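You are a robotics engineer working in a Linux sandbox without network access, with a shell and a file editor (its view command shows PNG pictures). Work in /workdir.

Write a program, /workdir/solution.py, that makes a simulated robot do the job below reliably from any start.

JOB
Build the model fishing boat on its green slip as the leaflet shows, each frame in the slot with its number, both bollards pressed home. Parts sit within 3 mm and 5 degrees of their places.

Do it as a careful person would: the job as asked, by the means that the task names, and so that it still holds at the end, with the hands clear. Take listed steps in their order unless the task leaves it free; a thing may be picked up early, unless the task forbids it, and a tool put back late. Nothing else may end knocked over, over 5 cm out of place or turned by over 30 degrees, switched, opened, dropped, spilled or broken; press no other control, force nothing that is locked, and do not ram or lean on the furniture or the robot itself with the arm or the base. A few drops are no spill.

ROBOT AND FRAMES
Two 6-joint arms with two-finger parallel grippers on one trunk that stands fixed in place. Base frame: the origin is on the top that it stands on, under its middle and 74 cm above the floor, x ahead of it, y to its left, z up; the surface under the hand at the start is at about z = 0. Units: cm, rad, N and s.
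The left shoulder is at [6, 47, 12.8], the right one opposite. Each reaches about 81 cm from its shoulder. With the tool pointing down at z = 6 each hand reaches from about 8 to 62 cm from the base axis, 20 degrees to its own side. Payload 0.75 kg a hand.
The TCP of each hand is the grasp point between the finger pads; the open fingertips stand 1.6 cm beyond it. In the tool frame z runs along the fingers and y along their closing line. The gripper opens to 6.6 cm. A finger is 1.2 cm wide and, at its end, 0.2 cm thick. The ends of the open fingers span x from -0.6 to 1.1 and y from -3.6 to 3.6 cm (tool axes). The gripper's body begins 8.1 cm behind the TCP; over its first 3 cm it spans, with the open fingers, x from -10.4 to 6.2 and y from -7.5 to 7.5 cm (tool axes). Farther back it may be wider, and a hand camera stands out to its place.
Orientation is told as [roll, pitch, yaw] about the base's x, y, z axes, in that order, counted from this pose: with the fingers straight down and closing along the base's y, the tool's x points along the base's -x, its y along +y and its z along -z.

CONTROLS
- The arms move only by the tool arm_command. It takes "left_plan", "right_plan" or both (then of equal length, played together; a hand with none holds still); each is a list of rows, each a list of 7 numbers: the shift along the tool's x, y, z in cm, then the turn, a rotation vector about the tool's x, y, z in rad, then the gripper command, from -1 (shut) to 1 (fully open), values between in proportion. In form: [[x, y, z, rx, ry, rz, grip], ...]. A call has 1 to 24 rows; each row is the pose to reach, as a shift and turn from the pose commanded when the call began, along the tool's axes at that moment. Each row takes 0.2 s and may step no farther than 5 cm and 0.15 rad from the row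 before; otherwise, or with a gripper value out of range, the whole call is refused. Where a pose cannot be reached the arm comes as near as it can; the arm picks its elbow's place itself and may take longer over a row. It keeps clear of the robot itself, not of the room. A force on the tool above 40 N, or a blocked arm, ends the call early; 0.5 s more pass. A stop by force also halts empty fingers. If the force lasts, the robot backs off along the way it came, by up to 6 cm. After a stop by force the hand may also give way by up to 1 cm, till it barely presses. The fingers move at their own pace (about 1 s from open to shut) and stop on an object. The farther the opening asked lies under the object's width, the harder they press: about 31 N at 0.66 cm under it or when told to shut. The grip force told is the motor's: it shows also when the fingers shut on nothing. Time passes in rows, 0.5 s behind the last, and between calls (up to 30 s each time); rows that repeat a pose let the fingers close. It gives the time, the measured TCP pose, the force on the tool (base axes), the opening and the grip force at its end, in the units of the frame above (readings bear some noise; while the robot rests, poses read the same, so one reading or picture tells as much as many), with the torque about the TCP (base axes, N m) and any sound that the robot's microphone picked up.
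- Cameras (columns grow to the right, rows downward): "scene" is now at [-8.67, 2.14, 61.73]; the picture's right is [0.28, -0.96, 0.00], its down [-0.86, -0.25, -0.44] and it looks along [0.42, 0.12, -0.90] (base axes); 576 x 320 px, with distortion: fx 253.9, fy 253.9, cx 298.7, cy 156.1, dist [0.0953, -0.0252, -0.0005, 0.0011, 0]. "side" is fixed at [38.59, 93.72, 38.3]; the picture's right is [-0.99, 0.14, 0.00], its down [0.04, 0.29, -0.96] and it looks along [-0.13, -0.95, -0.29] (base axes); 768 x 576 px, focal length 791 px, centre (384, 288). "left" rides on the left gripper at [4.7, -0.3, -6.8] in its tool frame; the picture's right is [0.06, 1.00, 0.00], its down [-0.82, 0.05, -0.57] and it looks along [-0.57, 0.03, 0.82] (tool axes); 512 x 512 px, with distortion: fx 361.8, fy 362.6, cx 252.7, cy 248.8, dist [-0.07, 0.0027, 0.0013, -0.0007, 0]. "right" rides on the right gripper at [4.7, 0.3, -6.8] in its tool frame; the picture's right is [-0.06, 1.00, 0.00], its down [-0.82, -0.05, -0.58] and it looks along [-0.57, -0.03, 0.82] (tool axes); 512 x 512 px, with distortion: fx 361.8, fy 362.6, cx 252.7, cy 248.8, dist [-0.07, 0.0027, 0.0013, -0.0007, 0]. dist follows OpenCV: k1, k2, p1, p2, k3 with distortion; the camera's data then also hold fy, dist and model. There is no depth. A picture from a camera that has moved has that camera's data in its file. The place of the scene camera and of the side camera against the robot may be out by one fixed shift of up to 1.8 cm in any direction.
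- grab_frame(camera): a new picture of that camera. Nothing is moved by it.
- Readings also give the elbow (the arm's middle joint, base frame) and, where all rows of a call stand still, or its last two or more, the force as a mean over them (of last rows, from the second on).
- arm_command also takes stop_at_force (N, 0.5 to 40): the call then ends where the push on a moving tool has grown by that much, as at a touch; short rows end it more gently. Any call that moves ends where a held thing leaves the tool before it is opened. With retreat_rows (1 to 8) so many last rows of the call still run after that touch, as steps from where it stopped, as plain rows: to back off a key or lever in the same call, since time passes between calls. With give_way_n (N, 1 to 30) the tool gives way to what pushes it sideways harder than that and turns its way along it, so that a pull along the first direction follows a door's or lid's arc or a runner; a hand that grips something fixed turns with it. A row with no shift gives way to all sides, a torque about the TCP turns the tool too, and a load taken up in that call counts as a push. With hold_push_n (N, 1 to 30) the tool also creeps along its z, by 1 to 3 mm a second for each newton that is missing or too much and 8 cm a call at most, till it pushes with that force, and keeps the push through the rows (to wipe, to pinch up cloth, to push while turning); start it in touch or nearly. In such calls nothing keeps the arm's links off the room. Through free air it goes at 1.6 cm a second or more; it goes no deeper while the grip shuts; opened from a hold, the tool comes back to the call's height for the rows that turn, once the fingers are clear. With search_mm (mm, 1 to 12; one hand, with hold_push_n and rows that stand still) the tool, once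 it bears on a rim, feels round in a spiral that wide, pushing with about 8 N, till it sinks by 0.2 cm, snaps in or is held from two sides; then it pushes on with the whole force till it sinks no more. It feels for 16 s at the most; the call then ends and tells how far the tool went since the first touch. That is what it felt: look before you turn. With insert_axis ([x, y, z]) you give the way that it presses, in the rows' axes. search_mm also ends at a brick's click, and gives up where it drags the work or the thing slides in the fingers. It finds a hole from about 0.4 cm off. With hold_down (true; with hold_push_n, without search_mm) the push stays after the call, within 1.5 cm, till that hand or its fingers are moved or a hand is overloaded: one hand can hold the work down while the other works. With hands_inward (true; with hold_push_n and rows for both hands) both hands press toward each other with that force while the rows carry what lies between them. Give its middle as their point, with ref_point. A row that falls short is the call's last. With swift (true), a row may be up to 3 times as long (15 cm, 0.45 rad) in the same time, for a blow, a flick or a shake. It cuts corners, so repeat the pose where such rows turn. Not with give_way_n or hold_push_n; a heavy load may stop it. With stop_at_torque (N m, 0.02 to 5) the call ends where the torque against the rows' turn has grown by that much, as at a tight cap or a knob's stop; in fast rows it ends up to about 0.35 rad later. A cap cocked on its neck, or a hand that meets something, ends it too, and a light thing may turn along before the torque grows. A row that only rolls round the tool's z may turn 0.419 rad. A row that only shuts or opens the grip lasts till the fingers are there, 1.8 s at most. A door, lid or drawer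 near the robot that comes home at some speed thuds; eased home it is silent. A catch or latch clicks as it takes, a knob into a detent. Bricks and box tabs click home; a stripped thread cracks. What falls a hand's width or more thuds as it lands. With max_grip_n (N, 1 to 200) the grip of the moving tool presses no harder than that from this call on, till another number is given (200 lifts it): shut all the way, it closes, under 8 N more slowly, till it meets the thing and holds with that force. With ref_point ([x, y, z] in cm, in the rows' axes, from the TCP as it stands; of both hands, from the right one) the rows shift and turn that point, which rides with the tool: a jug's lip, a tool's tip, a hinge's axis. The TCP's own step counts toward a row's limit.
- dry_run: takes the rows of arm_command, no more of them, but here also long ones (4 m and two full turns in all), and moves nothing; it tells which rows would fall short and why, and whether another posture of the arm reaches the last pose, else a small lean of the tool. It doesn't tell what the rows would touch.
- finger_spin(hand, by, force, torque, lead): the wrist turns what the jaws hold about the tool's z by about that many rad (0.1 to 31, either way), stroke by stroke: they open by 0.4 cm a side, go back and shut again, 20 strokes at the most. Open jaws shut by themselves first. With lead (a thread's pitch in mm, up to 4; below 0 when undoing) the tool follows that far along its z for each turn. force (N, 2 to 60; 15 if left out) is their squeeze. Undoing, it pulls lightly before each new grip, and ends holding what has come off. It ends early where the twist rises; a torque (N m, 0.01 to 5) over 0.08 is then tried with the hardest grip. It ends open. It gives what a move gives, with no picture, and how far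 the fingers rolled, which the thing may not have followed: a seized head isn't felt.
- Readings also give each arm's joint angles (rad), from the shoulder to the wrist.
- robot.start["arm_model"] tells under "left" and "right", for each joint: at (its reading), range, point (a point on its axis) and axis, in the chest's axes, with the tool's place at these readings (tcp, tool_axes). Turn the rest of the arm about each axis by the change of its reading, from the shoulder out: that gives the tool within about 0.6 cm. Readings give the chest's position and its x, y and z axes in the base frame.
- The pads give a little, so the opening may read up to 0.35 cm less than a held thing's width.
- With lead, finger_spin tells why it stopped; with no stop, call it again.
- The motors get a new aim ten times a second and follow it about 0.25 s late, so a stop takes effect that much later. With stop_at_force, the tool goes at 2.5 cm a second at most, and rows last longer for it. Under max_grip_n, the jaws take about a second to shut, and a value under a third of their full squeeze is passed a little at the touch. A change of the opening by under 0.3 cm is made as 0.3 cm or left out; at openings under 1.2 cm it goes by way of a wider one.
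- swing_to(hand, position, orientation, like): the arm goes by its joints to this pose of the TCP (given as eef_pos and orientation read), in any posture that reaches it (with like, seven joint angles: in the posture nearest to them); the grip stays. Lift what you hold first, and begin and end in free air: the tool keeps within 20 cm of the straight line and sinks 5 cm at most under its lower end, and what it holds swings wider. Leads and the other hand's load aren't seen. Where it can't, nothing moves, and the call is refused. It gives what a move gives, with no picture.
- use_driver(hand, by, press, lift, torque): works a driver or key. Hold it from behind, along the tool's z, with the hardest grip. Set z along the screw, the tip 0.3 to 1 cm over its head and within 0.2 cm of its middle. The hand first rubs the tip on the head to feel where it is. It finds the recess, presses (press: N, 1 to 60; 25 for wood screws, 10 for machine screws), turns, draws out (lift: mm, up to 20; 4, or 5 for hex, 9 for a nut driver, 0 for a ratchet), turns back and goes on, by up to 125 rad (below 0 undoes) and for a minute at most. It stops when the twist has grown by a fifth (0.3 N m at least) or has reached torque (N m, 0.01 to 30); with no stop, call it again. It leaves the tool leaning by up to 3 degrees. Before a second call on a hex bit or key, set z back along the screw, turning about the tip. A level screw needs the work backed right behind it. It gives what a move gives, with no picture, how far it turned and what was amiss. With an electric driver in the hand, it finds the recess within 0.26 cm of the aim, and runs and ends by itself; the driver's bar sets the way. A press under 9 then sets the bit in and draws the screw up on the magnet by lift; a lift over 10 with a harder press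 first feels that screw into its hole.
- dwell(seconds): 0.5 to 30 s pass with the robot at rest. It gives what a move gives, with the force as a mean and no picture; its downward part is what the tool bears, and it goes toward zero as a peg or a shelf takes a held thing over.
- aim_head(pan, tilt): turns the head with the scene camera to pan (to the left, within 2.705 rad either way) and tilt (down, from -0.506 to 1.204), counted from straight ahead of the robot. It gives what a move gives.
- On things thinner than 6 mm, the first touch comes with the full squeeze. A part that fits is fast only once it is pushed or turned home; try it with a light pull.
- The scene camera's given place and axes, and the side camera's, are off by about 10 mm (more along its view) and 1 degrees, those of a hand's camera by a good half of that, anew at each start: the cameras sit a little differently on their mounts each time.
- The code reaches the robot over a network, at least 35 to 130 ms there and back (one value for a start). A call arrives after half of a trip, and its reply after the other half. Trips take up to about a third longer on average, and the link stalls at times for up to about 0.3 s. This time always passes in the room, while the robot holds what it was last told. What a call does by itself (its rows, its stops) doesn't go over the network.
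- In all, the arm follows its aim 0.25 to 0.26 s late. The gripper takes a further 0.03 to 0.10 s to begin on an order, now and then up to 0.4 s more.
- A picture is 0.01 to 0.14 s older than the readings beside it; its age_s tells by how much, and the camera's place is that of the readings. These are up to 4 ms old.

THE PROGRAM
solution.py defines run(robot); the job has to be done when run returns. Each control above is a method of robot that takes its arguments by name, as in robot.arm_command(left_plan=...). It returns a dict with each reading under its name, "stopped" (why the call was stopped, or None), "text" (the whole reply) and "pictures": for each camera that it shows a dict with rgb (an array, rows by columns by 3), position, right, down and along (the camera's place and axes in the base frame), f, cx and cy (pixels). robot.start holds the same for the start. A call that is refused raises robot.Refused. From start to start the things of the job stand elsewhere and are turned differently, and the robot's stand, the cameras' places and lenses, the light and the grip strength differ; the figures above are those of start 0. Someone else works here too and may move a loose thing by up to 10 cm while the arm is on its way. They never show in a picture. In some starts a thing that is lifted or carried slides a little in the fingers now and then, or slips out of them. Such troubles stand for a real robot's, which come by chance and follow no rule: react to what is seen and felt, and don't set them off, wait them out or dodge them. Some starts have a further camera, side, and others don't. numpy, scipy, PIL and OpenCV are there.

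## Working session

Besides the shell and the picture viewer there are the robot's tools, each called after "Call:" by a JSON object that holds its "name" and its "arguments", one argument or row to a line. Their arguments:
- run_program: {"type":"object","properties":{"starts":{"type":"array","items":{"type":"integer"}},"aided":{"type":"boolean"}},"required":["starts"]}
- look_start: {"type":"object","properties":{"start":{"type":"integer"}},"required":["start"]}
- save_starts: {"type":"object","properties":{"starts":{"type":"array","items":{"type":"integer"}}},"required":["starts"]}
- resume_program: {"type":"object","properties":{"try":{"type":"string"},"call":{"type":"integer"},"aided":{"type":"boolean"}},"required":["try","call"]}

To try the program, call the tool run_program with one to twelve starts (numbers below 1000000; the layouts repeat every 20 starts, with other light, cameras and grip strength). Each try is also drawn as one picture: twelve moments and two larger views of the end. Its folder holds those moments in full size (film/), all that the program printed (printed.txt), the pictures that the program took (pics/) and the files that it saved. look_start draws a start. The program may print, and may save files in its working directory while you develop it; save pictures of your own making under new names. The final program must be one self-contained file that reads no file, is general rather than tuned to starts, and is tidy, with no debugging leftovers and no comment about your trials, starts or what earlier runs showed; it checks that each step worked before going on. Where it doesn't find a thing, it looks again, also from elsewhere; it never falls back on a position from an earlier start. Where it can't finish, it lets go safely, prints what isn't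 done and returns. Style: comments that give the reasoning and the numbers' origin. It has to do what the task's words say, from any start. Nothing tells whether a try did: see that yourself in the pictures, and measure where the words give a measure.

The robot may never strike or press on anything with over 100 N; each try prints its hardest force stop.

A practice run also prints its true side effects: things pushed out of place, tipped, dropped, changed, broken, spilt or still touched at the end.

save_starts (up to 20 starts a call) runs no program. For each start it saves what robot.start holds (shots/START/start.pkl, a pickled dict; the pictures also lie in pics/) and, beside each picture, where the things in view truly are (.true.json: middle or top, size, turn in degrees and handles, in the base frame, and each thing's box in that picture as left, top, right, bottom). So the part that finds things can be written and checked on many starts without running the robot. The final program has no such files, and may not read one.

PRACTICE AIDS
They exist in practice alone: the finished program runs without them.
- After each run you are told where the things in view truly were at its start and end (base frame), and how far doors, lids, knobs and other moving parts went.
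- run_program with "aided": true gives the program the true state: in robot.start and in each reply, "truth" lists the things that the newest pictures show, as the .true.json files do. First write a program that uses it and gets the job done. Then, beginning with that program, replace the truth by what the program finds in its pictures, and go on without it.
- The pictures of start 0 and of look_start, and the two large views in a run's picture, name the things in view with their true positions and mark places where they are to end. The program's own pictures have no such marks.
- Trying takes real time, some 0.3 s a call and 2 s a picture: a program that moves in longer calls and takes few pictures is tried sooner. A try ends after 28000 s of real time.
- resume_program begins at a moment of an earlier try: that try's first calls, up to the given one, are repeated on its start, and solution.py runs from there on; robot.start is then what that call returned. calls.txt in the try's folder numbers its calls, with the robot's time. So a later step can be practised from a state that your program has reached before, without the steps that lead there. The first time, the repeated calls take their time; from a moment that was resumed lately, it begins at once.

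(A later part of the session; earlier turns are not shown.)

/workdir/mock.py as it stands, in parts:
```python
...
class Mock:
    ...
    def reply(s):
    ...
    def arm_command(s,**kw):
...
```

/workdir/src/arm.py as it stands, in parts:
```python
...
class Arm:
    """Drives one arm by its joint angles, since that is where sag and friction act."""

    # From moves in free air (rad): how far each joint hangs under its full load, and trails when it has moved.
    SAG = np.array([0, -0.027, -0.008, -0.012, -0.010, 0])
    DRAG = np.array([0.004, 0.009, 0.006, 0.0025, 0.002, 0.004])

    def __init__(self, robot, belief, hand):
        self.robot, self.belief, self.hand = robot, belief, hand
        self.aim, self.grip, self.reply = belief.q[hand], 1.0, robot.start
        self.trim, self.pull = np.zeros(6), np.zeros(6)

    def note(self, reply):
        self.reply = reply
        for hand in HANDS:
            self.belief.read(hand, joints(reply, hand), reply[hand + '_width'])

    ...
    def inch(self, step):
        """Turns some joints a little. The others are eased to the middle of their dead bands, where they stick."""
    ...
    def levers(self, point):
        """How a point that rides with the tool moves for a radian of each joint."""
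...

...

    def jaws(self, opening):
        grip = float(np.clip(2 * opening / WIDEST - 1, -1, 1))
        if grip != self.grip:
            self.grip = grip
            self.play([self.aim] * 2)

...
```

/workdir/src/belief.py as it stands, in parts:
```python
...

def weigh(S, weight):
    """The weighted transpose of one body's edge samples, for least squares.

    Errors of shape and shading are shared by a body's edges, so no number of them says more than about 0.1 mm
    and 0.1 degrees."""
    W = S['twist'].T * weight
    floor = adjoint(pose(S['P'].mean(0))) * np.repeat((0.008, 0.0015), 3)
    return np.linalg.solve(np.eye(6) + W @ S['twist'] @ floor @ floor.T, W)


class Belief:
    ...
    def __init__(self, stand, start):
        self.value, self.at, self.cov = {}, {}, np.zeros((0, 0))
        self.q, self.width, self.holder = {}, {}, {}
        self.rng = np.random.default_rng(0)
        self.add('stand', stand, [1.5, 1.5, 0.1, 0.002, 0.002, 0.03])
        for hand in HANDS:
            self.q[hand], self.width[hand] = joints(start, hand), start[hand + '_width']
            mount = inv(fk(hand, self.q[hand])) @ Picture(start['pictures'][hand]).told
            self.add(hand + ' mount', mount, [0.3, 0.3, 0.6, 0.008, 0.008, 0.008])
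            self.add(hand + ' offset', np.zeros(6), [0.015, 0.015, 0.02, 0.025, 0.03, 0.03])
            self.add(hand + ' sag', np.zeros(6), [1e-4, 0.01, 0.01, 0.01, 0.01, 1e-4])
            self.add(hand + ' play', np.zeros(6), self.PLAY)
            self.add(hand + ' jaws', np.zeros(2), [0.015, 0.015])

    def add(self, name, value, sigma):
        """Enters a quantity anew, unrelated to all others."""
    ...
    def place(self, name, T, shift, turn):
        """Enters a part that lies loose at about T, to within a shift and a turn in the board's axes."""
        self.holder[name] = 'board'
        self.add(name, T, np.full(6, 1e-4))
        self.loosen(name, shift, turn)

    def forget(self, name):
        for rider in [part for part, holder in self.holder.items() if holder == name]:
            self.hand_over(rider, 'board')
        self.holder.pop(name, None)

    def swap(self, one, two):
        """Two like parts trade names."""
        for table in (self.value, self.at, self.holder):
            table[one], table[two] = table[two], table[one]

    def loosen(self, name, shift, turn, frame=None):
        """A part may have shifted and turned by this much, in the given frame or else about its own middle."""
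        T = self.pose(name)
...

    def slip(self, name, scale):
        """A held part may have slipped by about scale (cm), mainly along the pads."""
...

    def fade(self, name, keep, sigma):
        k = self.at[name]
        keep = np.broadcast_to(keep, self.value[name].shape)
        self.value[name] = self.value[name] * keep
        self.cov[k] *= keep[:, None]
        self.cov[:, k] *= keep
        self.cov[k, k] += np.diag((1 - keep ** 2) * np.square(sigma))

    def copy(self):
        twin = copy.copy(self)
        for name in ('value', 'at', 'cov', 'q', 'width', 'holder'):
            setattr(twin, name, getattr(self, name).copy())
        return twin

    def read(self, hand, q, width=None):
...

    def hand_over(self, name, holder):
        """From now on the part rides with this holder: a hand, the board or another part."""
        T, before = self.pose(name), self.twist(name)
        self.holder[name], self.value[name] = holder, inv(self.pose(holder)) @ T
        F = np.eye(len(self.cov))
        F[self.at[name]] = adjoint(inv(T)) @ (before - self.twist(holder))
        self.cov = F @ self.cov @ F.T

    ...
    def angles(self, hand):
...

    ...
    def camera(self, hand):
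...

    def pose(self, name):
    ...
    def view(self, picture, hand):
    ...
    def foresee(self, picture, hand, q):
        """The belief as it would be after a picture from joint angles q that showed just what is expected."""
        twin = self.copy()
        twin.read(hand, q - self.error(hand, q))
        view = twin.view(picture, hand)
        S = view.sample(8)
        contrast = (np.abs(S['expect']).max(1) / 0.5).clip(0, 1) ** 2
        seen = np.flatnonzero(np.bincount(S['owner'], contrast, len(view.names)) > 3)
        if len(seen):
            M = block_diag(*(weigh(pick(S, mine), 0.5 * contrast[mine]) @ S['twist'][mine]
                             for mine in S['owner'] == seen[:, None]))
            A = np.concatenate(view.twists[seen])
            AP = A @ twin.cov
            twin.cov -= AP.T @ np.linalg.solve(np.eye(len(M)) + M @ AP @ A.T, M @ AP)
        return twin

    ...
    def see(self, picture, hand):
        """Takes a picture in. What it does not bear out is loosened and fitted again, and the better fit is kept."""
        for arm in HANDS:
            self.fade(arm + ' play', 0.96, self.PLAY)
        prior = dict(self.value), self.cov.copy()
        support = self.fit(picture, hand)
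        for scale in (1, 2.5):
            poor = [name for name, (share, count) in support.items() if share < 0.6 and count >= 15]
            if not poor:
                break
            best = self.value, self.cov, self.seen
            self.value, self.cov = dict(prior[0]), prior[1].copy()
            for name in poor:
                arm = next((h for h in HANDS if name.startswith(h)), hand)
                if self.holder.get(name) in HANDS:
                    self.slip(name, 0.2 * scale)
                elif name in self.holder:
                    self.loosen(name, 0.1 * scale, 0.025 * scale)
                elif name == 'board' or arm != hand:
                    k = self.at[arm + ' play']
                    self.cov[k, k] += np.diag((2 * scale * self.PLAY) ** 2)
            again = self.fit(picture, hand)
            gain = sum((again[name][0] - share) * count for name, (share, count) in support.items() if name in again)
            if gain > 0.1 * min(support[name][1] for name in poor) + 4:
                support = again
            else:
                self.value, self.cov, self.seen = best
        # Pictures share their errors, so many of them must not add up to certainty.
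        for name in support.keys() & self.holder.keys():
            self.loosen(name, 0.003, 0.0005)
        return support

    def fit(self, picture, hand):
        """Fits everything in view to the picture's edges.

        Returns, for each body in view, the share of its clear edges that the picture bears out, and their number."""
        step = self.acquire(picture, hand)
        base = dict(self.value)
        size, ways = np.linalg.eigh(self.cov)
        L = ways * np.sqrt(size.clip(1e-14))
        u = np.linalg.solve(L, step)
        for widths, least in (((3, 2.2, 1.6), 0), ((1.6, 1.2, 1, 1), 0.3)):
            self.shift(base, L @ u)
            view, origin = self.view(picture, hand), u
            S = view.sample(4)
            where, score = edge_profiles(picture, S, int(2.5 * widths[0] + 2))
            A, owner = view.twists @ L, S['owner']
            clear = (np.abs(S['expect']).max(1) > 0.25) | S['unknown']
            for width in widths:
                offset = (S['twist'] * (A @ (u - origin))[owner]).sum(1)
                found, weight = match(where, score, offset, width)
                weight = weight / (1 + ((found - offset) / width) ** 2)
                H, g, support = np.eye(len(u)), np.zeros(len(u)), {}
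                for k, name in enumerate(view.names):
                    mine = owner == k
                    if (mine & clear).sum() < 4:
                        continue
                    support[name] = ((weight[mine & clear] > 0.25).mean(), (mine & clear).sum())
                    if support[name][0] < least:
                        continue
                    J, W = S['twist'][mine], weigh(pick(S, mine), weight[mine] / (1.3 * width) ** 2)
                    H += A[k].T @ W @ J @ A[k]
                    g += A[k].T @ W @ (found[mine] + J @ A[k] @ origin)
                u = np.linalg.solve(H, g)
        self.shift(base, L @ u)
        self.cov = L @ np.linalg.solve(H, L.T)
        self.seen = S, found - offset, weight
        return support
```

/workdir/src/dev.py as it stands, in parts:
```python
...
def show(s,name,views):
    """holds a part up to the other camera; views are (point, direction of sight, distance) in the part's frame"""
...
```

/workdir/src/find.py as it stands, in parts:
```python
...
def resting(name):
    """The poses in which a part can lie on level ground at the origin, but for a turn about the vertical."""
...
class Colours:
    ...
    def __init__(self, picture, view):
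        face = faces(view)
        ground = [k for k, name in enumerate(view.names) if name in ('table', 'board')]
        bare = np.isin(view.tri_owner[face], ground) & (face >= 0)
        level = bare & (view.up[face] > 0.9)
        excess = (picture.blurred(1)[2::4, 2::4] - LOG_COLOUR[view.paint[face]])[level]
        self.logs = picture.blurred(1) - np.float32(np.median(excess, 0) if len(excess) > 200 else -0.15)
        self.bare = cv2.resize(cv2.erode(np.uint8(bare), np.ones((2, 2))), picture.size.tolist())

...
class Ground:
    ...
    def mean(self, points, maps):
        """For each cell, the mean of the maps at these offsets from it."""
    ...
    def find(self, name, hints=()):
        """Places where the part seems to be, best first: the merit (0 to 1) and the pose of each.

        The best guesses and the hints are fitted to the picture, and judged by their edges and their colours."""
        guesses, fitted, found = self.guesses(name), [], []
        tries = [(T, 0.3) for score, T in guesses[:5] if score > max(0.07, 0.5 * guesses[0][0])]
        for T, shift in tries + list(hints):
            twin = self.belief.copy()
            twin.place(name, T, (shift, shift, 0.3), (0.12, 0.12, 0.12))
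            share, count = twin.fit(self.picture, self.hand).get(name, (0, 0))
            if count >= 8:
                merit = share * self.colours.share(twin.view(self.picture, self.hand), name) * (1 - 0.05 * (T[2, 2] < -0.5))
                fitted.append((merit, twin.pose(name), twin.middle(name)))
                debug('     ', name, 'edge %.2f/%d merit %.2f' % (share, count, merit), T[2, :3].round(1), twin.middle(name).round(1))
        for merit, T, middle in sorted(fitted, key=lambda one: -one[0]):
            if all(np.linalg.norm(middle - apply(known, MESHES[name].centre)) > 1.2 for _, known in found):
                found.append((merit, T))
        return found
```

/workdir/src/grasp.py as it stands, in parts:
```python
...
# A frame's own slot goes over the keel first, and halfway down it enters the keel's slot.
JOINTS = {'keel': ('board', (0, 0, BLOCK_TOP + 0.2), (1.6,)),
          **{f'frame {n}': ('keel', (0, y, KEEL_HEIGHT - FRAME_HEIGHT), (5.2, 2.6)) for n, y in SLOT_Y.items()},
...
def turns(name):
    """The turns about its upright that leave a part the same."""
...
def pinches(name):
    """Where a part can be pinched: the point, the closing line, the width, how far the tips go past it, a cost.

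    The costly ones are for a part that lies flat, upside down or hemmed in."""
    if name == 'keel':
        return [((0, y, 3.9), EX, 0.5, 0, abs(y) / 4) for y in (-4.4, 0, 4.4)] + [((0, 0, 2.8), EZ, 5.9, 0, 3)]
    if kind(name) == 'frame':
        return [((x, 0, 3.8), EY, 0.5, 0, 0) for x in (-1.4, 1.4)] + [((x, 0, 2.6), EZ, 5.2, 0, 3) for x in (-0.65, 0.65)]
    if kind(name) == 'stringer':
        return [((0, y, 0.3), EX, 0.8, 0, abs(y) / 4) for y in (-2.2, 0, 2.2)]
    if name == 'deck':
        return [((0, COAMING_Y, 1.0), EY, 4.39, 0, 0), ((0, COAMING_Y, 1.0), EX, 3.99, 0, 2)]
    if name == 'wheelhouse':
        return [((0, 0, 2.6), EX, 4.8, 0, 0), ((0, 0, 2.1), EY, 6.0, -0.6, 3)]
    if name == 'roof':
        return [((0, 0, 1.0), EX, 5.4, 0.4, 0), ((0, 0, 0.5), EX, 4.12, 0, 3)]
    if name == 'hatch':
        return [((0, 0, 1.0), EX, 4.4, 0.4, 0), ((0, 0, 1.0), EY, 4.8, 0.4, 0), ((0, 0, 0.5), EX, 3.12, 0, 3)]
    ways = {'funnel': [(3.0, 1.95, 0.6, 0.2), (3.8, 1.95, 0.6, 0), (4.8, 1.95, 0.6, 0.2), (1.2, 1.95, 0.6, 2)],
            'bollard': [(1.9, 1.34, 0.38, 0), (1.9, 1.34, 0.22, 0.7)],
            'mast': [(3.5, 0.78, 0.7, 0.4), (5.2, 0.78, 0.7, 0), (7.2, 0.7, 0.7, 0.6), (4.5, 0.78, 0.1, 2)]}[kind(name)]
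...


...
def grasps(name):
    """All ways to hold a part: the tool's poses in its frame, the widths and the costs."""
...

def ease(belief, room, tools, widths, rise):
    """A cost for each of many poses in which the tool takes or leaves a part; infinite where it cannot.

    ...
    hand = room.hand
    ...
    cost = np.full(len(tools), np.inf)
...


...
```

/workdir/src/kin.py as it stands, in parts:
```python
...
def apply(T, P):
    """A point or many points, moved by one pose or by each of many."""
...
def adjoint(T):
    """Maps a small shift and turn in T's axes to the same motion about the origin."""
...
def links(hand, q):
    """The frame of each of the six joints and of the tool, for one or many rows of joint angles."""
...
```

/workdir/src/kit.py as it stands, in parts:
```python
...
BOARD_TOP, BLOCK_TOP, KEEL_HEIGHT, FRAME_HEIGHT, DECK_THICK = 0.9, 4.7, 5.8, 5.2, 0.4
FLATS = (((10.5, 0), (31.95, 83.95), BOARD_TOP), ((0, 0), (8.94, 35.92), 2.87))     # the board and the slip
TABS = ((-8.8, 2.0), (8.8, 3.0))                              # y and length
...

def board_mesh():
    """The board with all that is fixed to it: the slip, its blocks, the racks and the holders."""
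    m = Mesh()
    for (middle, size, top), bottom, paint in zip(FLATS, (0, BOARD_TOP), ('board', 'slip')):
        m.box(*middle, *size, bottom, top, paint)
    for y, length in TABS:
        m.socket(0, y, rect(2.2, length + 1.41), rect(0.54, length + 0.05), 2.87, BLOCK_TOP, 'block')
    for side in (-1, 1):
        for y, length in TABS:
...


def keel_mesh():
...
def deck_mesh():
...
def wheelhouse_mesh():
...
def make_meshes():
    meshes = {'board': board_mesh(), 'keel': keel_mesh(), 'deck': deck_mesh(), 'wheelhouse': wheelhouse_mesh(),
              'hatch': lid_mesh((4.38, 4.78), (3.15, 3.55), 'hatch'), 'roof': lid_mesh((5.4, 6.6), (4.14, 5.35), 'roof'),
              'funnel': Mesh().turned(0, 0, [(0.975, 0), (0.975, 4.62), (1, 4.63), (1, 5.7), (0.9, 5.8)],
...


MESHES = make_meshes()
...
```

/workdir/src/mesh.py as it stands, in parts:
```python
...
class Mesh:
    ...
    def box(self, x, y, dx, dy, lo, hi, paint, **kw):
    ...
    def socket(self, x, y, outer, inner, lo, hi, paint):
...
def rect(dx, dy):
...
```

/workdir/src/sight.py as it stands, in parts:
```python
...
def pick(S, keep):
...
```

```bash
cd /workdir; cat src/dev.py full.py x2.py; cat lg.py pr.py off.py ov.py; df -h . | tail -1; ls runs
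```

```text
import os
os.environ['OMP_NUM_THREADS']='1'; os.environ['OPENBLAS_NUM_THREADS']='1'
import sys,pickle,time
sys.path.insert(0,'/workdir/src'); sys.path.insert(0,'/workdir')
from job import *
from dv import overlay
import arm as _arm
def _setstate(b,st):
    b.__dict__.update(st); b.holder={k:v or 'board' for k,v in b.holder.items()}
Belief.__setstate__=_setstate
class Spy:
    """counts calls, so that a run can be resumed"""
    def __init__(s,robot): s._r=robot; s.n=0; s.start=robot.start; s.Refused=robot.Refused
    def __getattr__(s,k):
        f=getattr(s._r,k)
        def g(**kw):
            s.n+=1; return f(**kw)
        return g
class Dev(Builder):
    def __init__(s,robot):
        super().__init__(Spy(robot)); s.k=0; s.tag=''; os.makedirs('o',exist_ok=True)
    def shoot(s,hand):
        b=s.belief; reply=s.robot.grab_frame(camera=hand); before=b.copy(); data=reply['pictures'][hand]; s.lens[hand]=Picture(data)
        sup=b.see(s.lens[hand],hand)
        im=overlay(s.lens[hand],*b.seen); cv2.putText(im,f'{s.k} {hand} {s.tag}',(8,28),0,.9,(0,255,255),2); cv2.imwrite(f'o/{s.k:03d}.jpg',im)
        if hasattr(before,'seen'): del before.seen
        pickle.dump((dict(data),hand,before),open(f'o/{s.k:03d}.pkl','wb'))
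        A=pose([0,0,10]); d=difference(before.camera(hand)@A,b.camera(hand)@A)
        print(f'  [{s.k} {hand[0]} {s.tag}] jump %.1f'%(np.linalg.norm(d[:3])*10),' '.join('%s:%.2f/%d'%(n,x,c) for n,(x,c) in sup.items() if (x<.55 and c>15) or b.holder.get(n) in HANDS))
        s.k+=1; return sup
    def begin(s):
        super().begin(); print('BEGUN %.0f'%time.process_time(),s.belief.value['stand'][:2,3].round(1)); s.save('found')
    def persist(s,name):
        s.tag=name; ok=super().persist(name); print('DONE' if ok else 'FAILED',name,np.round(s.misfit(name),2) if name in s.belief.holder else '','cpu %.0f'%time.process_time(),flush=True); s.save(name.replace(' ','')); s.tag=''; return ok
    def recover(s,name):
        s.nrec=getattr(s,'nrec',0)+1; print('RECOVER',name); s.save('trouble%d'%s.nrec); return super().recover(name)
    def save(s,name):
        r=s.robot
        st={k:v for k,v in s.__dict__.items() if k not in('robot','arms')}
        pickle.dump((st,{h:{k:v for k,v in a.__dict__.items() if k not in('robot','belief')} for h,a in s.arms.items()},r.n),open(f'ck_{name}.pkl','wb')); print('CHECKPOINT',name,'call',r.n,flush=True)
    @classmethod
    def restore(cls,robot,path):
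        s=cls.__new__(cls); s.last={}; s.done=[]; st,arms,n=pickle.load(open(path,'rb')); s.__dict__.update(st); s.robot=Spy(robot); s.robot.n=n; s.arms={}
        for h in HANDS:
            a=Arm.__new__(Arm); a.pull=np.zeros(6); a.__dict__.update(arms[h]); a.robot=s.robot; a.belief=s.belief; s.arms[h]=a
        os.makedirs('o',exist_ok=True); return s
def show(s,name,views):
    """holds a part up to the other camera; views are (point, direction of sight, distance) in the part's frame"""
    b=s.belief; h=b.holder[name]; e=other(h); s.arms[e].jaws(WIDEST); tag=s.tag; s.tag='show '+name
    for P,v,d in views:
        for up in (EZ,-EZ,EX,EY,-EX,-EY):
            if abs(unit(v)@up)>.9: continue
            C=pose(np.array(P)-unit(v)*d,axes(v,up)); G=C@inv(b.value[e+' mount'])
            if not np.isfinite(crowding(inv(b.value[name]),b.width[h],np.array([G]),[5.4])[0]): continue
            try:
                if not s.offer(h,name,G): continue
                s.travel(e,b.solve(e,b.pose(name)@G)); s.look(e); print('SHOWN',name,s.k-1); break
            except Trouble as x: print('show',x)
    s.tag=tag
VIEWS=dict(frame=[((0,0,2.4),EY,14),((0,0,1.5),(0,-1,.8),13)],stringer=[((0,8,0),(1,0,.1),12),((0,-8,0),(.5,.5,1),12)],deck=[((0,-9,0),(.2,0,1),20),((0,12,0),(1,0,.3),14)],
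 wheelhouse=[((0,0,0),(.3,.2,1),13),((0,0,1),(0,1,.05),14)],hatch=[((0,0,0),(.5,.3,1),12),((0,0,.5),(0,1,0),13),((0,0,.5),(1,0,0),13)],roof=[((0,0,0),(.5,.3,1),13),((0,0,.5),(0,1,0),14)],
 funnel=[((0,0,0),(.3,.2,1),11),((0,0,1),(1,0,0),11)],bollard=[((0,0,.6),(1,0,0),10.5),((0,0,.6),(0,1,0),10.5)],mast=[((0,0,1),(1,0,0),11),((0,0,1),(0,1,0),11)])
class Show(Dev):
    def best_seat(s,hand,name):
        if name not in s.__dict__.setdefault('shown',[]): s.shown.append(name); show(s,name,VIEWS[kind(name)])
        return super().best_seat(hand,name)
import sys; sys.path.insert(0,'/workdir/src')
from dev import *
def run(robot):
  try:
    s=Dev(robot)
    try: s.build()
    except (Trouble,robot.Refused) as e: print('GIVE UP',e)
    s.stand_down(); print('NOT DONE',[n for n in JOINTS if n not in s.done])
  except Exception:
    import traceback; traceback.print_exc(file=sys.stdout)
  finally: print(' '*3200)
import sys; sys.path.insert(0,'/workdir/src')
from dev import *
def run(robot):
  try:
    s=Dev.restore(robot,'/workdir/runs/029_start101/ck_trouble1.pkl'); b=s.belief
    name,hand,eye='keel','right','left'; arm=s.arms[hand]; rim=1.6; s.tag=name; log=[]; rng=np.random.default_rng(0)
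    def rec(tag,h=hand):
        a=s.arms[h]; r=s.robot.dwell(seconds=0.5); a.note(r); log.append((tag,h,a.aim.copy(),b.q[h].copy(),r[h+'_contact_force'],r[h+'_moment']))
    place=lambda h: s.seat(name)@pose((0,0,h))
    tool=lambda h: place(h)@inv(b.value[name])
    rec('free')
    for k in range(12):
        arm.slide(pose(rng.uniform((-1,-1,0),(1,1,2)))@tool(3)); rec('free')
    arm.slide(pose((.55,0,0))@tool(2.0),0.3); arm.lower(b.pose(name)[:3,3],1.4); rec('contact'); base=arm.aim.copy()
    for k in range(24):
        arm.play([base+rng.uniform(-1,1,6)*(0.008,0.008,0.01,0.02,0.02,0.03)]*2); rec('contact')
    arm.slide(tool(3),0.3,False); s.look(hand); s.look(eye)
    for k in range(3):
        arm.slide(pose((.1*k,0.1,0))@tool(2.0),0.3); rec('before')
        ax=(fk(hand,arm.aim)[:3,:3].T@-EZ).tolist()
        r=s.robot.arm_command(right_plan=[[0,0,0,0,0,0,-1]]*2,hold_push_n=4,search_mm=3,insert_axis=ax); arm.note(r)
        print('RES text',r['stopped'],[l for l in r['text'].split('\n') if not l.startswith(('left','right','chest','head'))], r[hand+'_contact_force'], set(r)-set(robot.start))
        arm.aim=b.q[hand].copy(); rec('after'); rec('after'); s.look(eye); print('RES',fmt(difference(place(0),b.pose(name))))
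        arm.slide(tool(3),0.3,False); rec('lifted'); arm.swing(arm.aim); rec('swung'); s.look(eye)
    s.rest(eye)
    for k in range(14):
        s.travel(eye,s.vantages(eye,np.tile((8,20,3),(500,1)),(15,35),(30,90))[0]); rec('free',eye)
        a=s.arms[eye]; a.play([a.aim+rng.uniform(-1,1,6)*0.02]*2); rec('free',eye)
    pickle.dump(log,open('log.pkl','wb'))
  except Exception:
    import traceback; traceback.print_exc(file=sys.stdout)
  finally: print(' '*3200)
import sys,glob,re
for r in sorted(glob.glob(f'runs/{int(sys.argv[1]):03d}_start'+(sys.argv[2] if len(sys.argv)>2 else '*'))):
    print('==',r); out=[]
    for l in open(r+'/printed.txt'):
        l=l.rstrip()
        if not l.strip() or l[0]==' ' and 'picture dropped' not in l or re.match('width|at grasp|in hand|plan|seated|found|CHECK|RECOVER',l): continue
        m=re.match(r'DONE (.*) \[ ?([\d.]+) +([\d.]+) *\] cpu (\d+)',l)
        out.append(f'{m[1]}✓{m[4]}' if m else '\n   '+l[:230]+'\n')
    print(' '.join(out).replace('\n \n','\n'))
import sys,glob,re
r=glob.glob(f'runs/{int(sys.argv[1]):03d}_start{sys.argv[2]}')[0]; L=open(r+'/printed.txt').read().split('\n')
a=next(i for i,l in enumerate(L) if re.search(sys.argv[3],l)); n=int(sys.argv[4]); skip=int(sys.argv[5]) if len(sys.argv)>5 else 0
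for l in L[max(a+skip,0):a+skip+n]:
    if not re.match(r'(left|right)_',l): print(re.sub(r' +',' ',l.replace(' mm ','|').replace(' deg','').replace('finger ','f').replace('frame ','F').replace('stringer ','S'))[:170])
"""compact view of the insertions: after each sink, where the part is"""
import sys,glob,re,ast
import numpy as np
r=glob.glob(f'runs/{int(sys.argv[1]):03d}_start{sys.argv[2]}')[0]; L=open(r+'/printed.txt').read().split('\n'); want=sys.argv[3]
tag='';prev=''; out=[]
for i,l in enumerate(L):
    m=re.match(r'  \[(\d+) (.) (.*?)\] jump',l)
    if m: tag=m[3]; k=m[1]
    if not re.search(want,tag): continue
    if l.startswith('      off'):
        kind='aim' if prev.startswith('      off') else 'at'
        m=re.match(r' +off (\[\[.*\]\]) (\[.*?\]) grip (.*)',l); d=np.array(ast.literal_eval(m[1]))
        if kind=='aim': flag=True
        elif globals().get('flag'):
            flag=False; print(k,tag,' '.join('%.1f'%x for x in d[0]),'|',' '.join('%.1f'%x for x in d[1]),'F',m[2].replace(',',''),re.sub(r' +',' ',m[3].replace(' mm ','').replace(' deg','')))
    elif l and l[0]!=' ' and re.match('seated|[a-z 0-9]+: ',l) and not re.match('(left|right)_',l): print(re.sub(' +',' ',l)[:100])
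    prev=l
import sys,glob
from mont import mont
r=glob.glob(f'runs/{int(sys.argv[1]):03d}_start'+(sys.argv[5] if len(sys.argv)>5 else '*'))[0]; idx=eval(sys.argv[2])
import os
mont([p for p in (f'{r}/o/{i:03d}.jpg' for i in idx) if os.path.exists(p)],int(sys.argv[3]) if len(sys.argv)>3 else 3,'v/a.png',float(sys.argv[4]) if len(sys.argv)>4 else .6)
/dev/vda        252G  9.0G   73G  11% /
002_start0
003_start5
004_start5
005_start26
005_start5
006_start26
006_start5
007_start5
008_start5
009_start5
010_start5
011_start5
012_start5
013_start5
014_start5
015_start5
016_start5
017_start0
017_start1
017_start11
017_start13
017_start18
017_start19
017_start2
017_start3
017_start4
017_start8
018_start5
019_start5
020_start5
021_start5
022_start5
023_start5
024_start5
025_start5
026_start5
027_start5
028_start5
029_start100
029_start101
029_start102
029_start103
029_start118
029_start119
030_start101
031_start101
```

```bash
cd /workdir; ls runs/029_start100 | head -40; python lg.py 29 2>&1 | cut -c1-260 | head -90; for s in 100 102 103 118 119; do python off.py 29 $s deck | head -14; echo; done
```

```text
calls.txt
ck_found.pkl
ck_frame1.pkl
ck_frame2.pkl
ck_frame3.pkl
ck_frame4.pkl
ck_frame5.pkl
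ck_frame6.pkl
ck_keel.pkl
ck_trouble1.pkl
ck_trouble2.pkl
ck_trouble3.pkl
ck_trouble4.pkl
ck_trouble5.pkl
ck_trouble6.pkl
ck_trouble7.pkl
film
film.png
o
pics
printed.txt
solution.py
== runs/029_start100

   BEGUN 42 [-23.1  -5. ]
 keel✓57 frame 1✓69 frame 2✓80 frame 3✓94 frame 4✓100 
   frame 5: it is not where it was
 frame 5✓114 
   frame 6: it is not where it was
   frame 6: it is not where it was
   frame 6: it is not where it was
   frame 6: it is not where it was
   frame 6: it is not where it was
   frame 6: it is not where it was
   frame 6: it is not where it was
   FAILED frame 6 [23.72 89.94] cpu 126
   NOT DONE ['frame 6', 'stringer 1', 'stringer 2', 'deck', 'wheelhouse', 'hatch', 'funnel', 'roof', 'bollard 1', 'bollard 2', 'tall mast', 'short mast']

== runs/029_start101

   BEGUN 33 [-27.6   4.8]
   keel: it does not go in
 keel✓58 
   pass frame 1 4.11
 frame 1✓69 
   pass frame 2 4.14
 frame 2✓76 frame 3✓87 
   frame 4: it does not go in
 frame 4✓123 frame 5✓134 frame 6✓144 stringer 1✓154 stringer 2✓163 
   deck: it has turned in the fingers
   STOP [ 0.99  0.09  1.83  0.22  0.9  -2.25] [ 0.98  0.1   1.82  0.2   0.94 -2.24] t: 1672.6
   left_eef_pos: [28.84, 5.15, 21.93]
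   left_orientation: [-0.7, 1.018, 0.562]
   left_contact_force: [-0.1, -0.3, -0.1]
   left_moment: [0.01, 0.02, -0.04]
   left_width: 6.6
   left_finger_force: 0.1
   left_joint angles: [0.728, 0.094, 0.0, 1.895, 1.34, 0.972, 0.951]
   left_elbow: [12.5, 41.2, 42.12]
   right_eef_pos: [27.3, -9.73, 12.98]
   right_orientation: [-0.332, 0.019, 3.121]
   right_contact_force: [-1.5, -
   deck: the right arm stopped short: stopped in row 9 (right hand): the held thing left the tool; the commanded pose is now the measured one
   deck: it has turned in the fingers
   deck: it does not go in
   deck: it does not go in
   deck: it does not go in
   deck: it does not go down
   FAILED deck [0.32 0.34] cpu 494
   lay deck [-13.5  22.8   0. ] [0. 0. 1.] 1.89
   NOT DONE ['deck', 'wheelhouse', 'hatch', 'funnel', 'roof', 'bollard 1', 'bollard 2', 'tall mast', 'short mast']

== runs/029_start102

   BEGUN 37 [-28.1   5. ]
 keel✓46 
   pass frame 1 4.12
 frame 1✓60 
   pass frame 2 4.11
 frame 2✓72 frame 3✓84 frame 4✓92 frame 5✓106 frame 6✓114 stringer 1✓121 stringer 2✓133 deck✓165 wheelhouse✓176 hatch✓193 funnel✓203 roof✓213 bollard 1✓232 
   bollard 2: neither hand can get at it
   lay bollard 2 [ 18.5 -18.1   3.1] [ 0.  0. -1.] 10.01
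   lay bollard 2 [ 11.9 -15.3   3.1] [ 0.  0. -1.] 10.02
   bollard 2: there is no place to lay it down
   lay bollard 2 [  6.6 -27.5   3.1] [ 0.  0. -1.] 10.51
   bollard 2: there is no place to lay it down
   lay bollard 2 [ 16.2 -26.4   3.1] [ 0.  0. -1.] 10.52
   lay bollard 2 [ 14.5 -21.8   3.1] [ 0.  0. -1.] 10.03
   lay bollard 2 [ 18.4 -25.5   3.1] [ 0.  0. -1.] 9.6
   lay bollard 2 [ 18.  -26.1   3.1] [ 0.  0. -1.] 9.81
   bollard 2: no grasp leads to its place
   lay bollard 2 [  9.6 -10.7   3.1] [ 0.  0. -1.] 10.21
   lay bollard 2 [ 12.9 -10.4   3.1] [ 0.  0. -1.] 11.13
   lay bollard 2 [17.8 -6.5  3.1] [ 0.  0. -1.] 10.53
   lay bollard 2 [  8.4 -16.8   3.1] [ 0.  0. -1.] 9.58
   bollard 2: no grasp leads to its place
   lay bollard 2 [ 16.  -19.    3.1] [ 0.  0. -1.] 10.43
   lay bollard 2 [  9.9 -27.7   3.1] [ 0.  0. -1.] 10.61
   lay bollard 2 [ 19.8 -28.    3.1] [ 0.  0. -1.] 10.61
   lay bollard 2 [ 16.9 -22.3   3.1] [ 0.  0. -1.] 10.04
   bollard 2: no grasp leads to its place
   lay bollard 2 [ 12.5 -16.7   3.1] [ 0.  0. -1.] 9.83
   lay bollard 2 [ 18.3 -29.4   3.1] [ 0.  0. -1.] 10.36
   lay bollard 2 [ 15.6 -27.8   3.1] [ 0.  0. -1.] 10.31
   lay bollard 2 [ 13.7 -21.7   3.1] [ 0.  0. -1.] 9.51
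   bollard 2: no grasp leads to its place
   FAILED bollard 2 [ 38.93 178.2 ] cpu 380
   lay bollard 2 [ 15.2 -16.9   3.1] [ 0.  0. -1.] 10.11
   NOT DONE ['bollard 2', 'tall mast', 'short mast']

== runs/029_start103


224 deck 0.6 0.4 8.4 | 0.2 0.4 11.1 F [1.8 1.3 2.2] [-0.2 -0.1 0.3][ 0.1 0.2 -0. ]
228 deck 0.9 -0.4 11.1 | -0.8 -0.3 5.7 F [0.3 -0.2 2.2] [-0.3 -0.1 0.2][ 0.1 0.2 -0.2]
233 deck 1.3 0.8 12.1 | 0.5 0.8 9.5 F [0.2 2.5 4.0] [-0.3 -0.2 0.3][ 0.1 0.2 -0.1]
237 deck 0.8 0.3 11.0 | 0.9 0.3 9.2 F [1.9 2.5 2.0] [-0.3 -0.2 0.2][-0.1 0.2 -0.1]
238 deck 1.1 0.2 2.5 | 0.3 0.2 -0.5 F [2.6 4.3 10.2] [-0.6 -0.2 0.4][ 0.1 1.3 -0. ]
239 deck 0.5 0.3 1.2 | 0.1 0.3 -0.1 F [-5.4 -8.1 8.1] [-0.8 -0.2 0.5][ 0.1 2.1 -0.3]
seated deck [0.3 0.3 0.4] mm [ 0.2 -2.4 -0.1] deg [0.039 0.016 0.062 0.005 0.015 0.003]


222 deck -0.5 0.1 9.5 | -0.1 0.1 9.2 F [-0.3 1.0 2.9] [-0. 0.1 -0. ][ 0.1 0.1 -0.3]
223 deck -0.3 0.9 1.3 | 0.1 0.9 1.2 F [-1.2 -1.2 7.0] [-0.1 0.3 0.1][ 0.6 0.3 -0.4]
seated deck [0.2 0.8 1.1] mm [-0. 0.8 0.1] deg [0.034 0.048 0.045 0.004 0.006 0.003]

208 deck 0.3 -0.5 8.9 | 0.1 -0.5 11.2 F [0.5 -1.8 2.3] [-0.2 0. 0.2][-0. 0. 0.2]
212 deck 0.8 -0.2 9.5 | 1.9 -0.2 11.1 F [0.9 -0.9 2.4] [-0.2 0.1 0.2][ 0. -0. 0.2]
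216 deck -0.3 0.2 9.8 | 1.0 0.2 10.8 F [1.3 -3.7 1.9] [-0.3 0.1 0.2][-0. 0.2 0.4]
217 deck 0.4 -0.5 1.0 | 1.0 -0.5 2.4 F [1.4 -3.8 8.9] [-0.4 0.3 0.2][0. 0.4 0.4]
seated deck [0.7 0.1 1.2] mm [-0.1 0.5 0. ] deg [0.018 0.021 0.027 0.002 0.003 0.002]
```

```bash
cd /workdir; for s in 103 118 119; do python lg.py 29 $s 2>&1 | grep -v "^ *\(left\|right\)_" | cut -c1-260 | head -40; done; cat g2.py | head -60; cat mock.py | head -70
```

```text
== runs/029_start103

   refuted bollard 1 [ -4.6 -43.9   1.1]
   refuted bollard 2 [ -6.4 -13.2   1. ]
   refuted bollard 1 [  0.1 -10.6   3.6]
   refuted bollard 1 [ -7.7 -41.5   0.6]
   refuted bollard 1 [-12.2 -46.3   0.6]
   STOP [-0.16  0.23  1.23 -0.44  1.68 -1.61] [-0.16  0.35  1.08 -0.35  1.73 -1.78] t: 301.7
   GIVE UP the right arm stopped short: None
   NOT DONE ['keel', 'frame 1', 'frame 2', 'frame 3', 'frame 4', 'frame 5', 'frame 6', 'stringer 1', 'stringer 2', 'deck', 'wheelhouse', 'hatch', 'funnel', 'roof', 'bollard 1', 'bollard 2', 'tall mast', 'short mast']

== runs/029_start118

   BEGUN 36 [-22.8   5.1]
 keel✓43 
   pass frame 1 4.33
 frame 1✓53 
   pass frame 2 4.08
 frame 2✓62 
   frame 3: it does not go in
   pass frame 3 4.17
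 frame 3✓100 frame 4✓110 frame 5✓118 frame 6✓126 stringer 1✓146 stringer 2✓160 deck✓182 
   wheelhouse: it does not go in
 wheelhouse✓204 hatch✓222 
   pass funnel 4.39
 funnel✓241 roof✓249 
   bollard 1: it is not where it was
 bollard 1✓270 
   lay bollard 2 [18.3  2.2  1.4] [0.86 0.5  0.1 ] 2.91
 bollard 2✓302 tall mast✓314 short mast✓350 
   review set() {'keel': [0.12, 0.66], 'deck': [0.11, 0.36], 'tall mast': [0.02, 0.1], 'short mast': [0.03, 0.15], 'frame 1': [0.5, 10.28], 'frame 6': [0.22, 0.83], 'frame 4': [0.1, 0.85], 'frame 2': [0.48, 2.5], 'frame 5': [0.14, 1.
   NOT DONE ['frame 1', 'frame 2', 'frame 6', 'stringer 1']

== runs/029_start119

   BEGUN 37 [-28.5  -5.1]
 keel✓46 
   frame 1: it does not go in
 frame 1✓70 frame 2✓84 frame 3✓91 frame 4✓99 frame 5✓105 frame 6✓113 stringer 1✓122 stringer 2✓129 deck✓144 wheelhouse✓163 hatch✓193 funnel✓209 
   lay roof [-12.4  -8.6   0. ] [0. 0. 1.] 1.1
 roof✓227 
   bollard 1: it does not go home
   bollard 1: it does not go home
   bollard 1: it does not go home
 bollard 1✓305 
   lay bollard 2 [-10.   -1.7   0.5] [1.  0.  0.1] 3.0
 bollard 2✓356 tall mast✓387 short mast✓458 
   review set() {'keel': [0.41, 0.66], 'deck': [0.31, 0.76], 'tall mast': [0.03, 0.07], 'short mast': [0.03, 0.3], 'frame 1': [0.52, 10.66], 'frame 6': [0.27, 3.62], 'frame 4': [0.27, 1.19], 'frame 2': [0.36, 7.42], 'frame 5': [0.46,
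   NOT DONE ['keel', 'frame 1', 'frame 2', 'frame 4', 'frame 5', 'frame 6', 'deck']

from g1 import *
import kin,scout,job,find,arm
os.chdir('/tmp/m'); log=[]
def dbg(*a):
    if a[0] in('plan','pass','lay'): log.append(' '.join(map(str,a[:4] if a[0]!='plan' else a[2:6])))
for m in (scout,job,find,arm): m.debug=dbg
first=sys.argv[1]
for k in map(int,sys.argv[2:]) if sys.argv[2:] else range(20):
    s,b,org=world(k,first); t=time.time(); out=[]
    for n in list(JOINTS)[list(JOINTS).index(first):]:
        log.clear()
        try: s.fit(n)
        except Trouble as e:
            log.append('FAIL '+str(e)); b.place(n,s.seat(n),.01,.001)
            for h in HANDS: s.arms[h].swing(REST)
        if len(log)>1 or 'FAIL' in log[0] or float(log[0].split()[1])>2.5: out.append(n+': '+', '.join(log))
    print(k,org.round(),'%.0fs'%(time.time()-t),' | '.join(out),flush=True)
"""runs solution.py against a kinematic stand-in, to catch slips in the code and test the planning"""
import os,sys; os.environ['OMP_NUM_THREADS']='1'; os.environ['OPENBLAS_NUM_THREADS']='1'
from dv import *
import dev
from dev import *
class Mock:
    class Refused(Exception): pass
    def __init__(s,k):
        s.start=pickle.load(open(f'/workdir/shots/{k}/start.pkl','rb')); s.T={h:fk(h,joints(s.start,h)) for h in HANDS}; s.w={h:6.6 for h in HANDS}; s.k=k; s.calls=0; s.rows=0
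    def reply(s):
        r=dict(s.start); s.calls+=1
        for h in HANDS:
            q=ik(h,s.T[h]); q=q-Arm.SAG*Belief.load(h,q); r[h+'_joint angles']=np.insert(q,2,0); r[h+'_width']=s.w[h]; r[h+'_eef_pos']=fk(h,q)[:3,3]
        return r
    def swing_to(s,hand,position,orientation,like): s.T[hand]=fk(hand,np.delete(like,2)); return s.reply()
    def arm_command(s,**kw):
        for h in HANDS:
            if h+'_plan' in kw:
                R=np.array(kw[h+'_plan']); assert len(R)<=24; P=np.array([np.eye(4)]+[nudge(r[:6]) for r in R]); D=inv(P[:-1])@P[1:]; s.rows+=len(R)
                assert np.linalg.norm(D[:,:3,3],axis=1).max()<5 and np.linalg.norm(rotvec(D),axis=1).max()<.15
                s.T[h]=s.T[h]@P[-1]; s.w[h]=(R[-1,6]+1)*3.3 if R[-1,6]>-1 else getattr(s,'expect',.4)
        return s.reply()
    def aim_head(s,**kw): return s.reply()
    def dwell(s,**kw): return s.reply()
    def grab_frame(s,camera): return s.start
def look(s,hand):
    b=s.belief; b.cov=b.foresee(s.lens[hand],hand,b.angles(hand)).cov; s.k+=1
    return {n:(1.,100) for n in list(b.holder)+['board']+[f'{h} finger {x}' for h in HANDS for x in '+-']}
Dev.shoot=look
_take=Dev.take
def take(s,hand,name,G,width):
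    s.robot._r.expect=width-.1; return _take(s,hand,name,G,width)
Dev.take=take
_put=Dev.put
def put(s,hand,name,turn):
    _put(s,hand,name,turn); s.belief.value[name]=pose(JOINTS[name][1])@turn
Dev.put=put
NM={'white wheelhouse':'wheelhouse','wheelhouse roof':'roof','hatch cover':'hatch','boat funnel':'funnel'}
BOLL={0:((-2.6,-29.9),(-6.5,-27)),1:((-1,-30),(-9.4,-16.8)),2:((-6.3,-22.1),(-6.5,-25.6)),3:((-4.6,-43.8),(-6.6,-13.5)),4:((-4.3,-21.7),(-1.3,-30)),8:((-8.6,-26),(-8.7,-14.9)),11:((-5.3,-42.5),(-9.5,-21.5)),13:((-7.3,-14.6),(-7.2,-20.7)),18:((1.7,-35),(-2.5,-25.4)),19:((-3,-25.5),(-1.4,-32))}
def seek(s,names,near,spread):
    k=s.robot._r.k; things=json.load(open(f'/workdir/shots/{k}/pics/000_scene.true.json'))['things']; m=[t for t in things if t['name']=='tall mast'][0]['centre']; org=np.array([m[0]-2,m[1]+22.5,0]); rng=np.random.default_rng(k)
    for t in things:
        n=NM.get(t['name'])
        if n in names:
            R=rot(EZ*np.radians(t['yaw']+90))@rot(EX*np.radians(t['tilt'] if t['tilt']>45 else 0)); s.belief.place(n,pose(np.array(t['centre'])-org,R)@pose(-MESHES[n].centre),.05,.01)
    for i in (1,2):
        if f'bollard {i}' in names:
            xy=BOLL[k][i-1] if k in BOLL else rng.uniform((-10,-42),(-7,-14)); s.belief.place(f'bollard {i}',pose((*xy,.9*(xy[0]>-5.5 and xy[1]>-42)),rot(EZ*rng.uniform(0,6.3)))@resting('bollard 1')[0],.05,.01)
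Dev.seek=seek
_restore=Dev.restore.__func__
def restore(cls,robot,path):
    s=_restore(cls,robot,path)
    for h in HANDS: robot.T[h]=fk(h,s.arms[h].aim); robot.w[h]=s.belief.width[h]
    return s
Dev.restore=classmethod(restore)
if __name__=='__main__':
    os.makedirs('/tmp/m',exist_ok=True); import runpy; f=runpy.run_path('/workdir/solution.py')['run']; os.chdir('/tmp/m')
    for k in sys.argv[1:]:
        m=Mock(int(k)); t=time.time(); f(m); print('layout',k,'calls',m.calls,'rows',m.rows,'cpu %.0f'%(time.time()-t))
```

```bash
cd /workdir; python - <<'EOF'
import re
def sub(path, old, new, n=1):
    s=open(path).read(); assert s.count(old)>=1, (path, old[:60]); assert n==0 or s.count(old)==n, (path, old[:60], s.count(old)); open(path,'w').write(s.replace(old,new))
# ---- kit
sub('src/kit.py','''def board_mesh():
    """The board with all that is fixed to it: the slip, its blocks, the racks and the holders."""
    m = Mesh()
    for (middle, size, top), bottom, paint in zip(FLATS, (0, BOARD_TOP), ('board', 'slip')):
        m.box(*middle, *size, bottom, top, paint)
    for y, length in TABS:
        m.socket(0, y, rect(2.2, length + 1.41), rect(0.54, length + 0.05), 2.87, BLOCK_TOP, 'block')
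''','''def slip_mesh():
    """The green slip, which lies loose on the board, with the two blocks that take the keel's tabs."""
    middle, size, top = FLATS[1]
    m = Mesh().box(*middle, *size, BOARD_TOP, top, 'slip')
    for y, length in TABS:
        m.socket(0, y, rect(2.2, length + 1.41), rect(0.54, length + 0.05), top, BLOCK_TOP, 'block')
    return m


def board_mesh():
    """The board with its racks and holders."""
    middle, size, top = FLATS[0]
    m = Mesh().box(*middle, *size, 0, top, 'board')
''')
sub('src/kit.py',"""meshes = {'board': board_mesh(), 'keel': keel_mesh(), 'deck': deck_mesh(), 'wheelhouse': wheelhouse_mesh(),
""","""meshes = {'board': board_mesh(), 'slip': slip_mesh(), 'keel': keel_mesh(), 'deck': deck_mesh(),
              'wheelhouse': wheelhouse_mesh(),
""")
# ---- belief
B='src/belief.py'
sub(B,'''def weigh(S, weight):
    """The weighted transpose of one body's edge samples, for least squares.

    Errors of shape and shading are shared by a body's edges, so no number of them says more than about 0.1 mm
    and 0.1 degrees."""
    W = S['twist'].T * weight
    floor = adjoint(pose(S['P'].mean(0))) * np.repeat((0.008, 0.0015), 3)
''','''def weigh(S, weight, camera):
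    """The weighted transpose of one body's edge samples, for least squares.

    Errors of shape and shading are shared by a body's edges, so no number of them says more than about 0.1 mm,
    0.1 degrees, and 0.3 % of its distance."""
    W, middle = S['twist'].T * weight, S['P'].mean(0)
    depth = np.r_[0.003 * (middle - camera[:3, 3]), 0, 0, 0]
    floor = np.column_stack([adjoint(pose(middle)) * np.repeat((0.008, 0.0015), 3), depth])
''')
sub(B,"self.q, self.width, self.holder = {}, {}, {}\n","self.q, self.width, self.holder, self.fast = {}, {}, {}, set()\n")
sub(B,'''        self.holder[name] = 'board'
        self.add(name, T, np.full(6, 1e-4))
        self.loosen(name, shift, turn)

    def forget(self, name):
        for rider in [part for part, holder in self.holder.items() if holder == name]:
            self.hand_over(rider, 'board')
        self.holder.pop(name, None)
''','''        self.holder[name] = 'board'
        self.add(name, T, np.full(6, 1e-4))
        self.loosen(name, shift, turn)

    def fasten(self, name, holder, T, shift, turn):
        """Enters a part that sits at T on another. It has only its play there, whatever a shadow may suggest."""
        self.holder[name] = holder
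        self.add(name, T, np.r_[np.broadcast_to(shift, 3), np.broadcast_to(turn, 3)])
        self.fast.add(name)

    def forget(self, name):
        for rider in [part for part, holder in self.holder.items() if holder == name]:
            self.hand_over(rider, 'board')
        self.holder.pop(name, None)
        self.fast.discard(name)
''')
sub(B,'''    def fade(self, name, keep, sigma):''','''    def jog(self, scale):
        """The boat may have been pushed by about scale (cm): the slip slides, and the keel rolls by up to 1.5 degrees."""
        self.loosen('slip', (scale, scale, 0), (0, 0, 0.07 * scale))
        if 'keel' in self.fast:
            self.loosen('keel', 0, EY * min(0.15 * scale, 0.015), self.pose('keel'))

    def fade(self, name, keep, sigma):''')
sub(B,"('value', 'at', 'cov', 'q', 'width', 'holder')","('value', 'at', 'cov', 'q', 'width', 'holder', 'fast')")
sub(B,'''        self.holder[name], self.value[name] = holder, inv(self.pose(holder)) @ T
''','''        self.holder[name], self.value[name] = holder, inv(self.pose(holder)) @ T
        self.fast.discard(name)
''')
sub(B,"weigh(pick(S, mine), 0.5 * contrast[mine]) @","weigh(pick(S, mine), 0.5 * contrast[mine], view.camera) @")
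sub(B,"weigh(pick(S, mine), weight[mine] / (1.3 * width) ** 2)","weigh(pick(S, mine), weight[mine] / (1.3 * width) ** 2, view.camera)")
sub(B,"if share < 0.6 and count >= 15]","if share < 0.6 and count >= 15 and name not in self.fast]")
sub(B,'''                if self.holder.get(name) in HANDS:
                    self.slip(name, 0.2 * scale)
''','''                if name == 'boat':
                    self.jog(0.15 * scale)
                elif self.holder.get(name) in HANDS:
                    self.slip(name, 0.2 * scale)
''')
sub(B,"for name, (share, count) in support.items() if name in again)","for name, (share, count) in support.items()\n                       if name in again and name != 'boat')")
sub(B,'''        for name in support.keys() & self.holder.keys():
            self.loosen(name, 0.003, 0.0005)
''','''        for name in support.keys() & self.holder.keys() - self.fast:
            self.loosen(name, 0.003, 0.0005)
        self.jog(0.004)
''')
sub(B,'''        Returns, for each body in view, the share of its clear edges that the picture bears out, and their number."""''',
'''        Returns, for each body in view and for the boat as a whole, the share of its edges that the picture bears
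        out, and the number of its clear ones."""''')
sub(B,'''            clear = (np.abs(S['expect']).max(1) > 0.25) | S['unknown']
''','''            contrast = np.where(S['unknown'], 0.5, np.abs(S['expect']).max(1)).clip(0.05, 0.5)
            clear = contrast > 0.25
''')
sub(B,'''                    support[name] = ((weight[mine & clear] > 0.25).mean(), (mine & clear).sum())
''','''                    # In the shade, it may be just the edges that should be faint that show.
                    share = max(np.average(weight[mine] > 0.25, weights=w[mine]) for w in (clear, contrast))
                    support[name] = share, (mine & clear).sum()
''')
sub(B,'''        self.seen = S, found - offset, weight
''','''        self.seen = S, found - offset, weight
        if self.fast & support.keys():
            shares, counts = np.transpose([support[name] for name in self.fast & support.keys()])
            support['boat'] = np.average(shares, weights=counts), counts.sum()
''')
# ---- find
F='src/find.py'
sub(F,"if name in ('table', 'board')]","if name in ('table', 'board', 'slip')]")
sub(F," * (1 - 0.05 * (T[2, 2] < -0.5))","")
sub(F,'''            if all(np.linalg.norm(middle - apply(known, MESHES[name].centre)) > 1.2 for _, known in found):
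''','''            if all(np.linalg.norm(middle - apply(known, MESHES[name].centre)) > 1.2 or T[:3, 2] @ known[:3, 2] < 0.75
                   for _, known in found):
''')
# ---- grasp
G='src/grasp.py'
sub(G,"'keel': ('board', (0, 0, BLOCK_TOP + 0.2), (1.6,))","'keel': ('slip', (0, 0, BLOCK_TOP + 0.2), (1.6,))")
sub(G,"'bollard': [(1.9, 1.34, 0.38, 0), (1.9, 1.34, 0.22, 0.7)],","'bollard': [(1.9, 1.34, 0.38, 0), (1.9, 1.34, 0.22, 0.7), (1.2, 1.06, 0.3, 2)],")
sub(G,'''def ease(belief''','''def layable(name, wanted):
    """Which grasps can lay a part down so that it can then be taken by one of the wanted grasps."""
    R = (np.array([rest @ turn for rest in resting(name) for turn in turns(name)])[:, None] @ grasps(name)[0])[..., 2, :3]
    from_above = (R[..., 2] < -0.6) & (np.abs(R[..., 1]) < 0.3)
    return from_above[(from_above & wanted).any(1)].any(0)


def ease(belief''')
# ---- arm
A='src/arm.py'
sub(A,'''    DRAG = np.array([0.004, 0.009, 0.006, 0.0025, 0.002, 0.004])
''','''    DRAG = np.array([0.004, 0.009, 0.006, 0.0025, 0.002, 0.004])
    STIFFNESS = 25000                  # N cm for each rad by which the shoulder or the elbow is held back
''')
sub(A,'''    def jaws(self, opening):''','''    def arc(self, point, height):
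        """The motion that lower undoes: the shoulder alone raises a point by this height."""
        shoulder = self.belief.value['stand'] @ links(self.hand, self.belief.angles(self.hand))[1]
        return shoulder @ pose(R=rot(EY * height / self.levers(point)[2, 1])) @ inv(shoulder)

    def push(self, point, force):
        """Adds to the force with which an upright tool presses down on a point, and adds no force sideways."""
        self.inch(-force * self.levers(point)[2] * (0, 1, 1, 0, 0, 0) / self.STIFFNESS)

    def feel(self):
        """Lets the robot feel round for the hole that a held part rests beside; tells whether it ended by itself."""
        down = fk(self.hand, self.aim)[:3, :3].T @ -EZ
        self.note(self.robot.arm_command(**{self.hand + '_plan': [[0, 0, 0, 0, 0, 0, self.grip]] * 2},
                                         hold_push_n=4, search_mm=2.5, insert_axis=down.tolist()))
        debug('      feel', self.reply['stopped'])
        self.aim, self.pull = self.belief.q[self.hand], np.zeros(6)
        return bool(self.reply['stopped'])

    def jaws(self, opening):''')
EOF
grep -n "tell(" src/*.py
```

```text
src/belief.py:207:    def tell(self, A, residual, sigma):
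```

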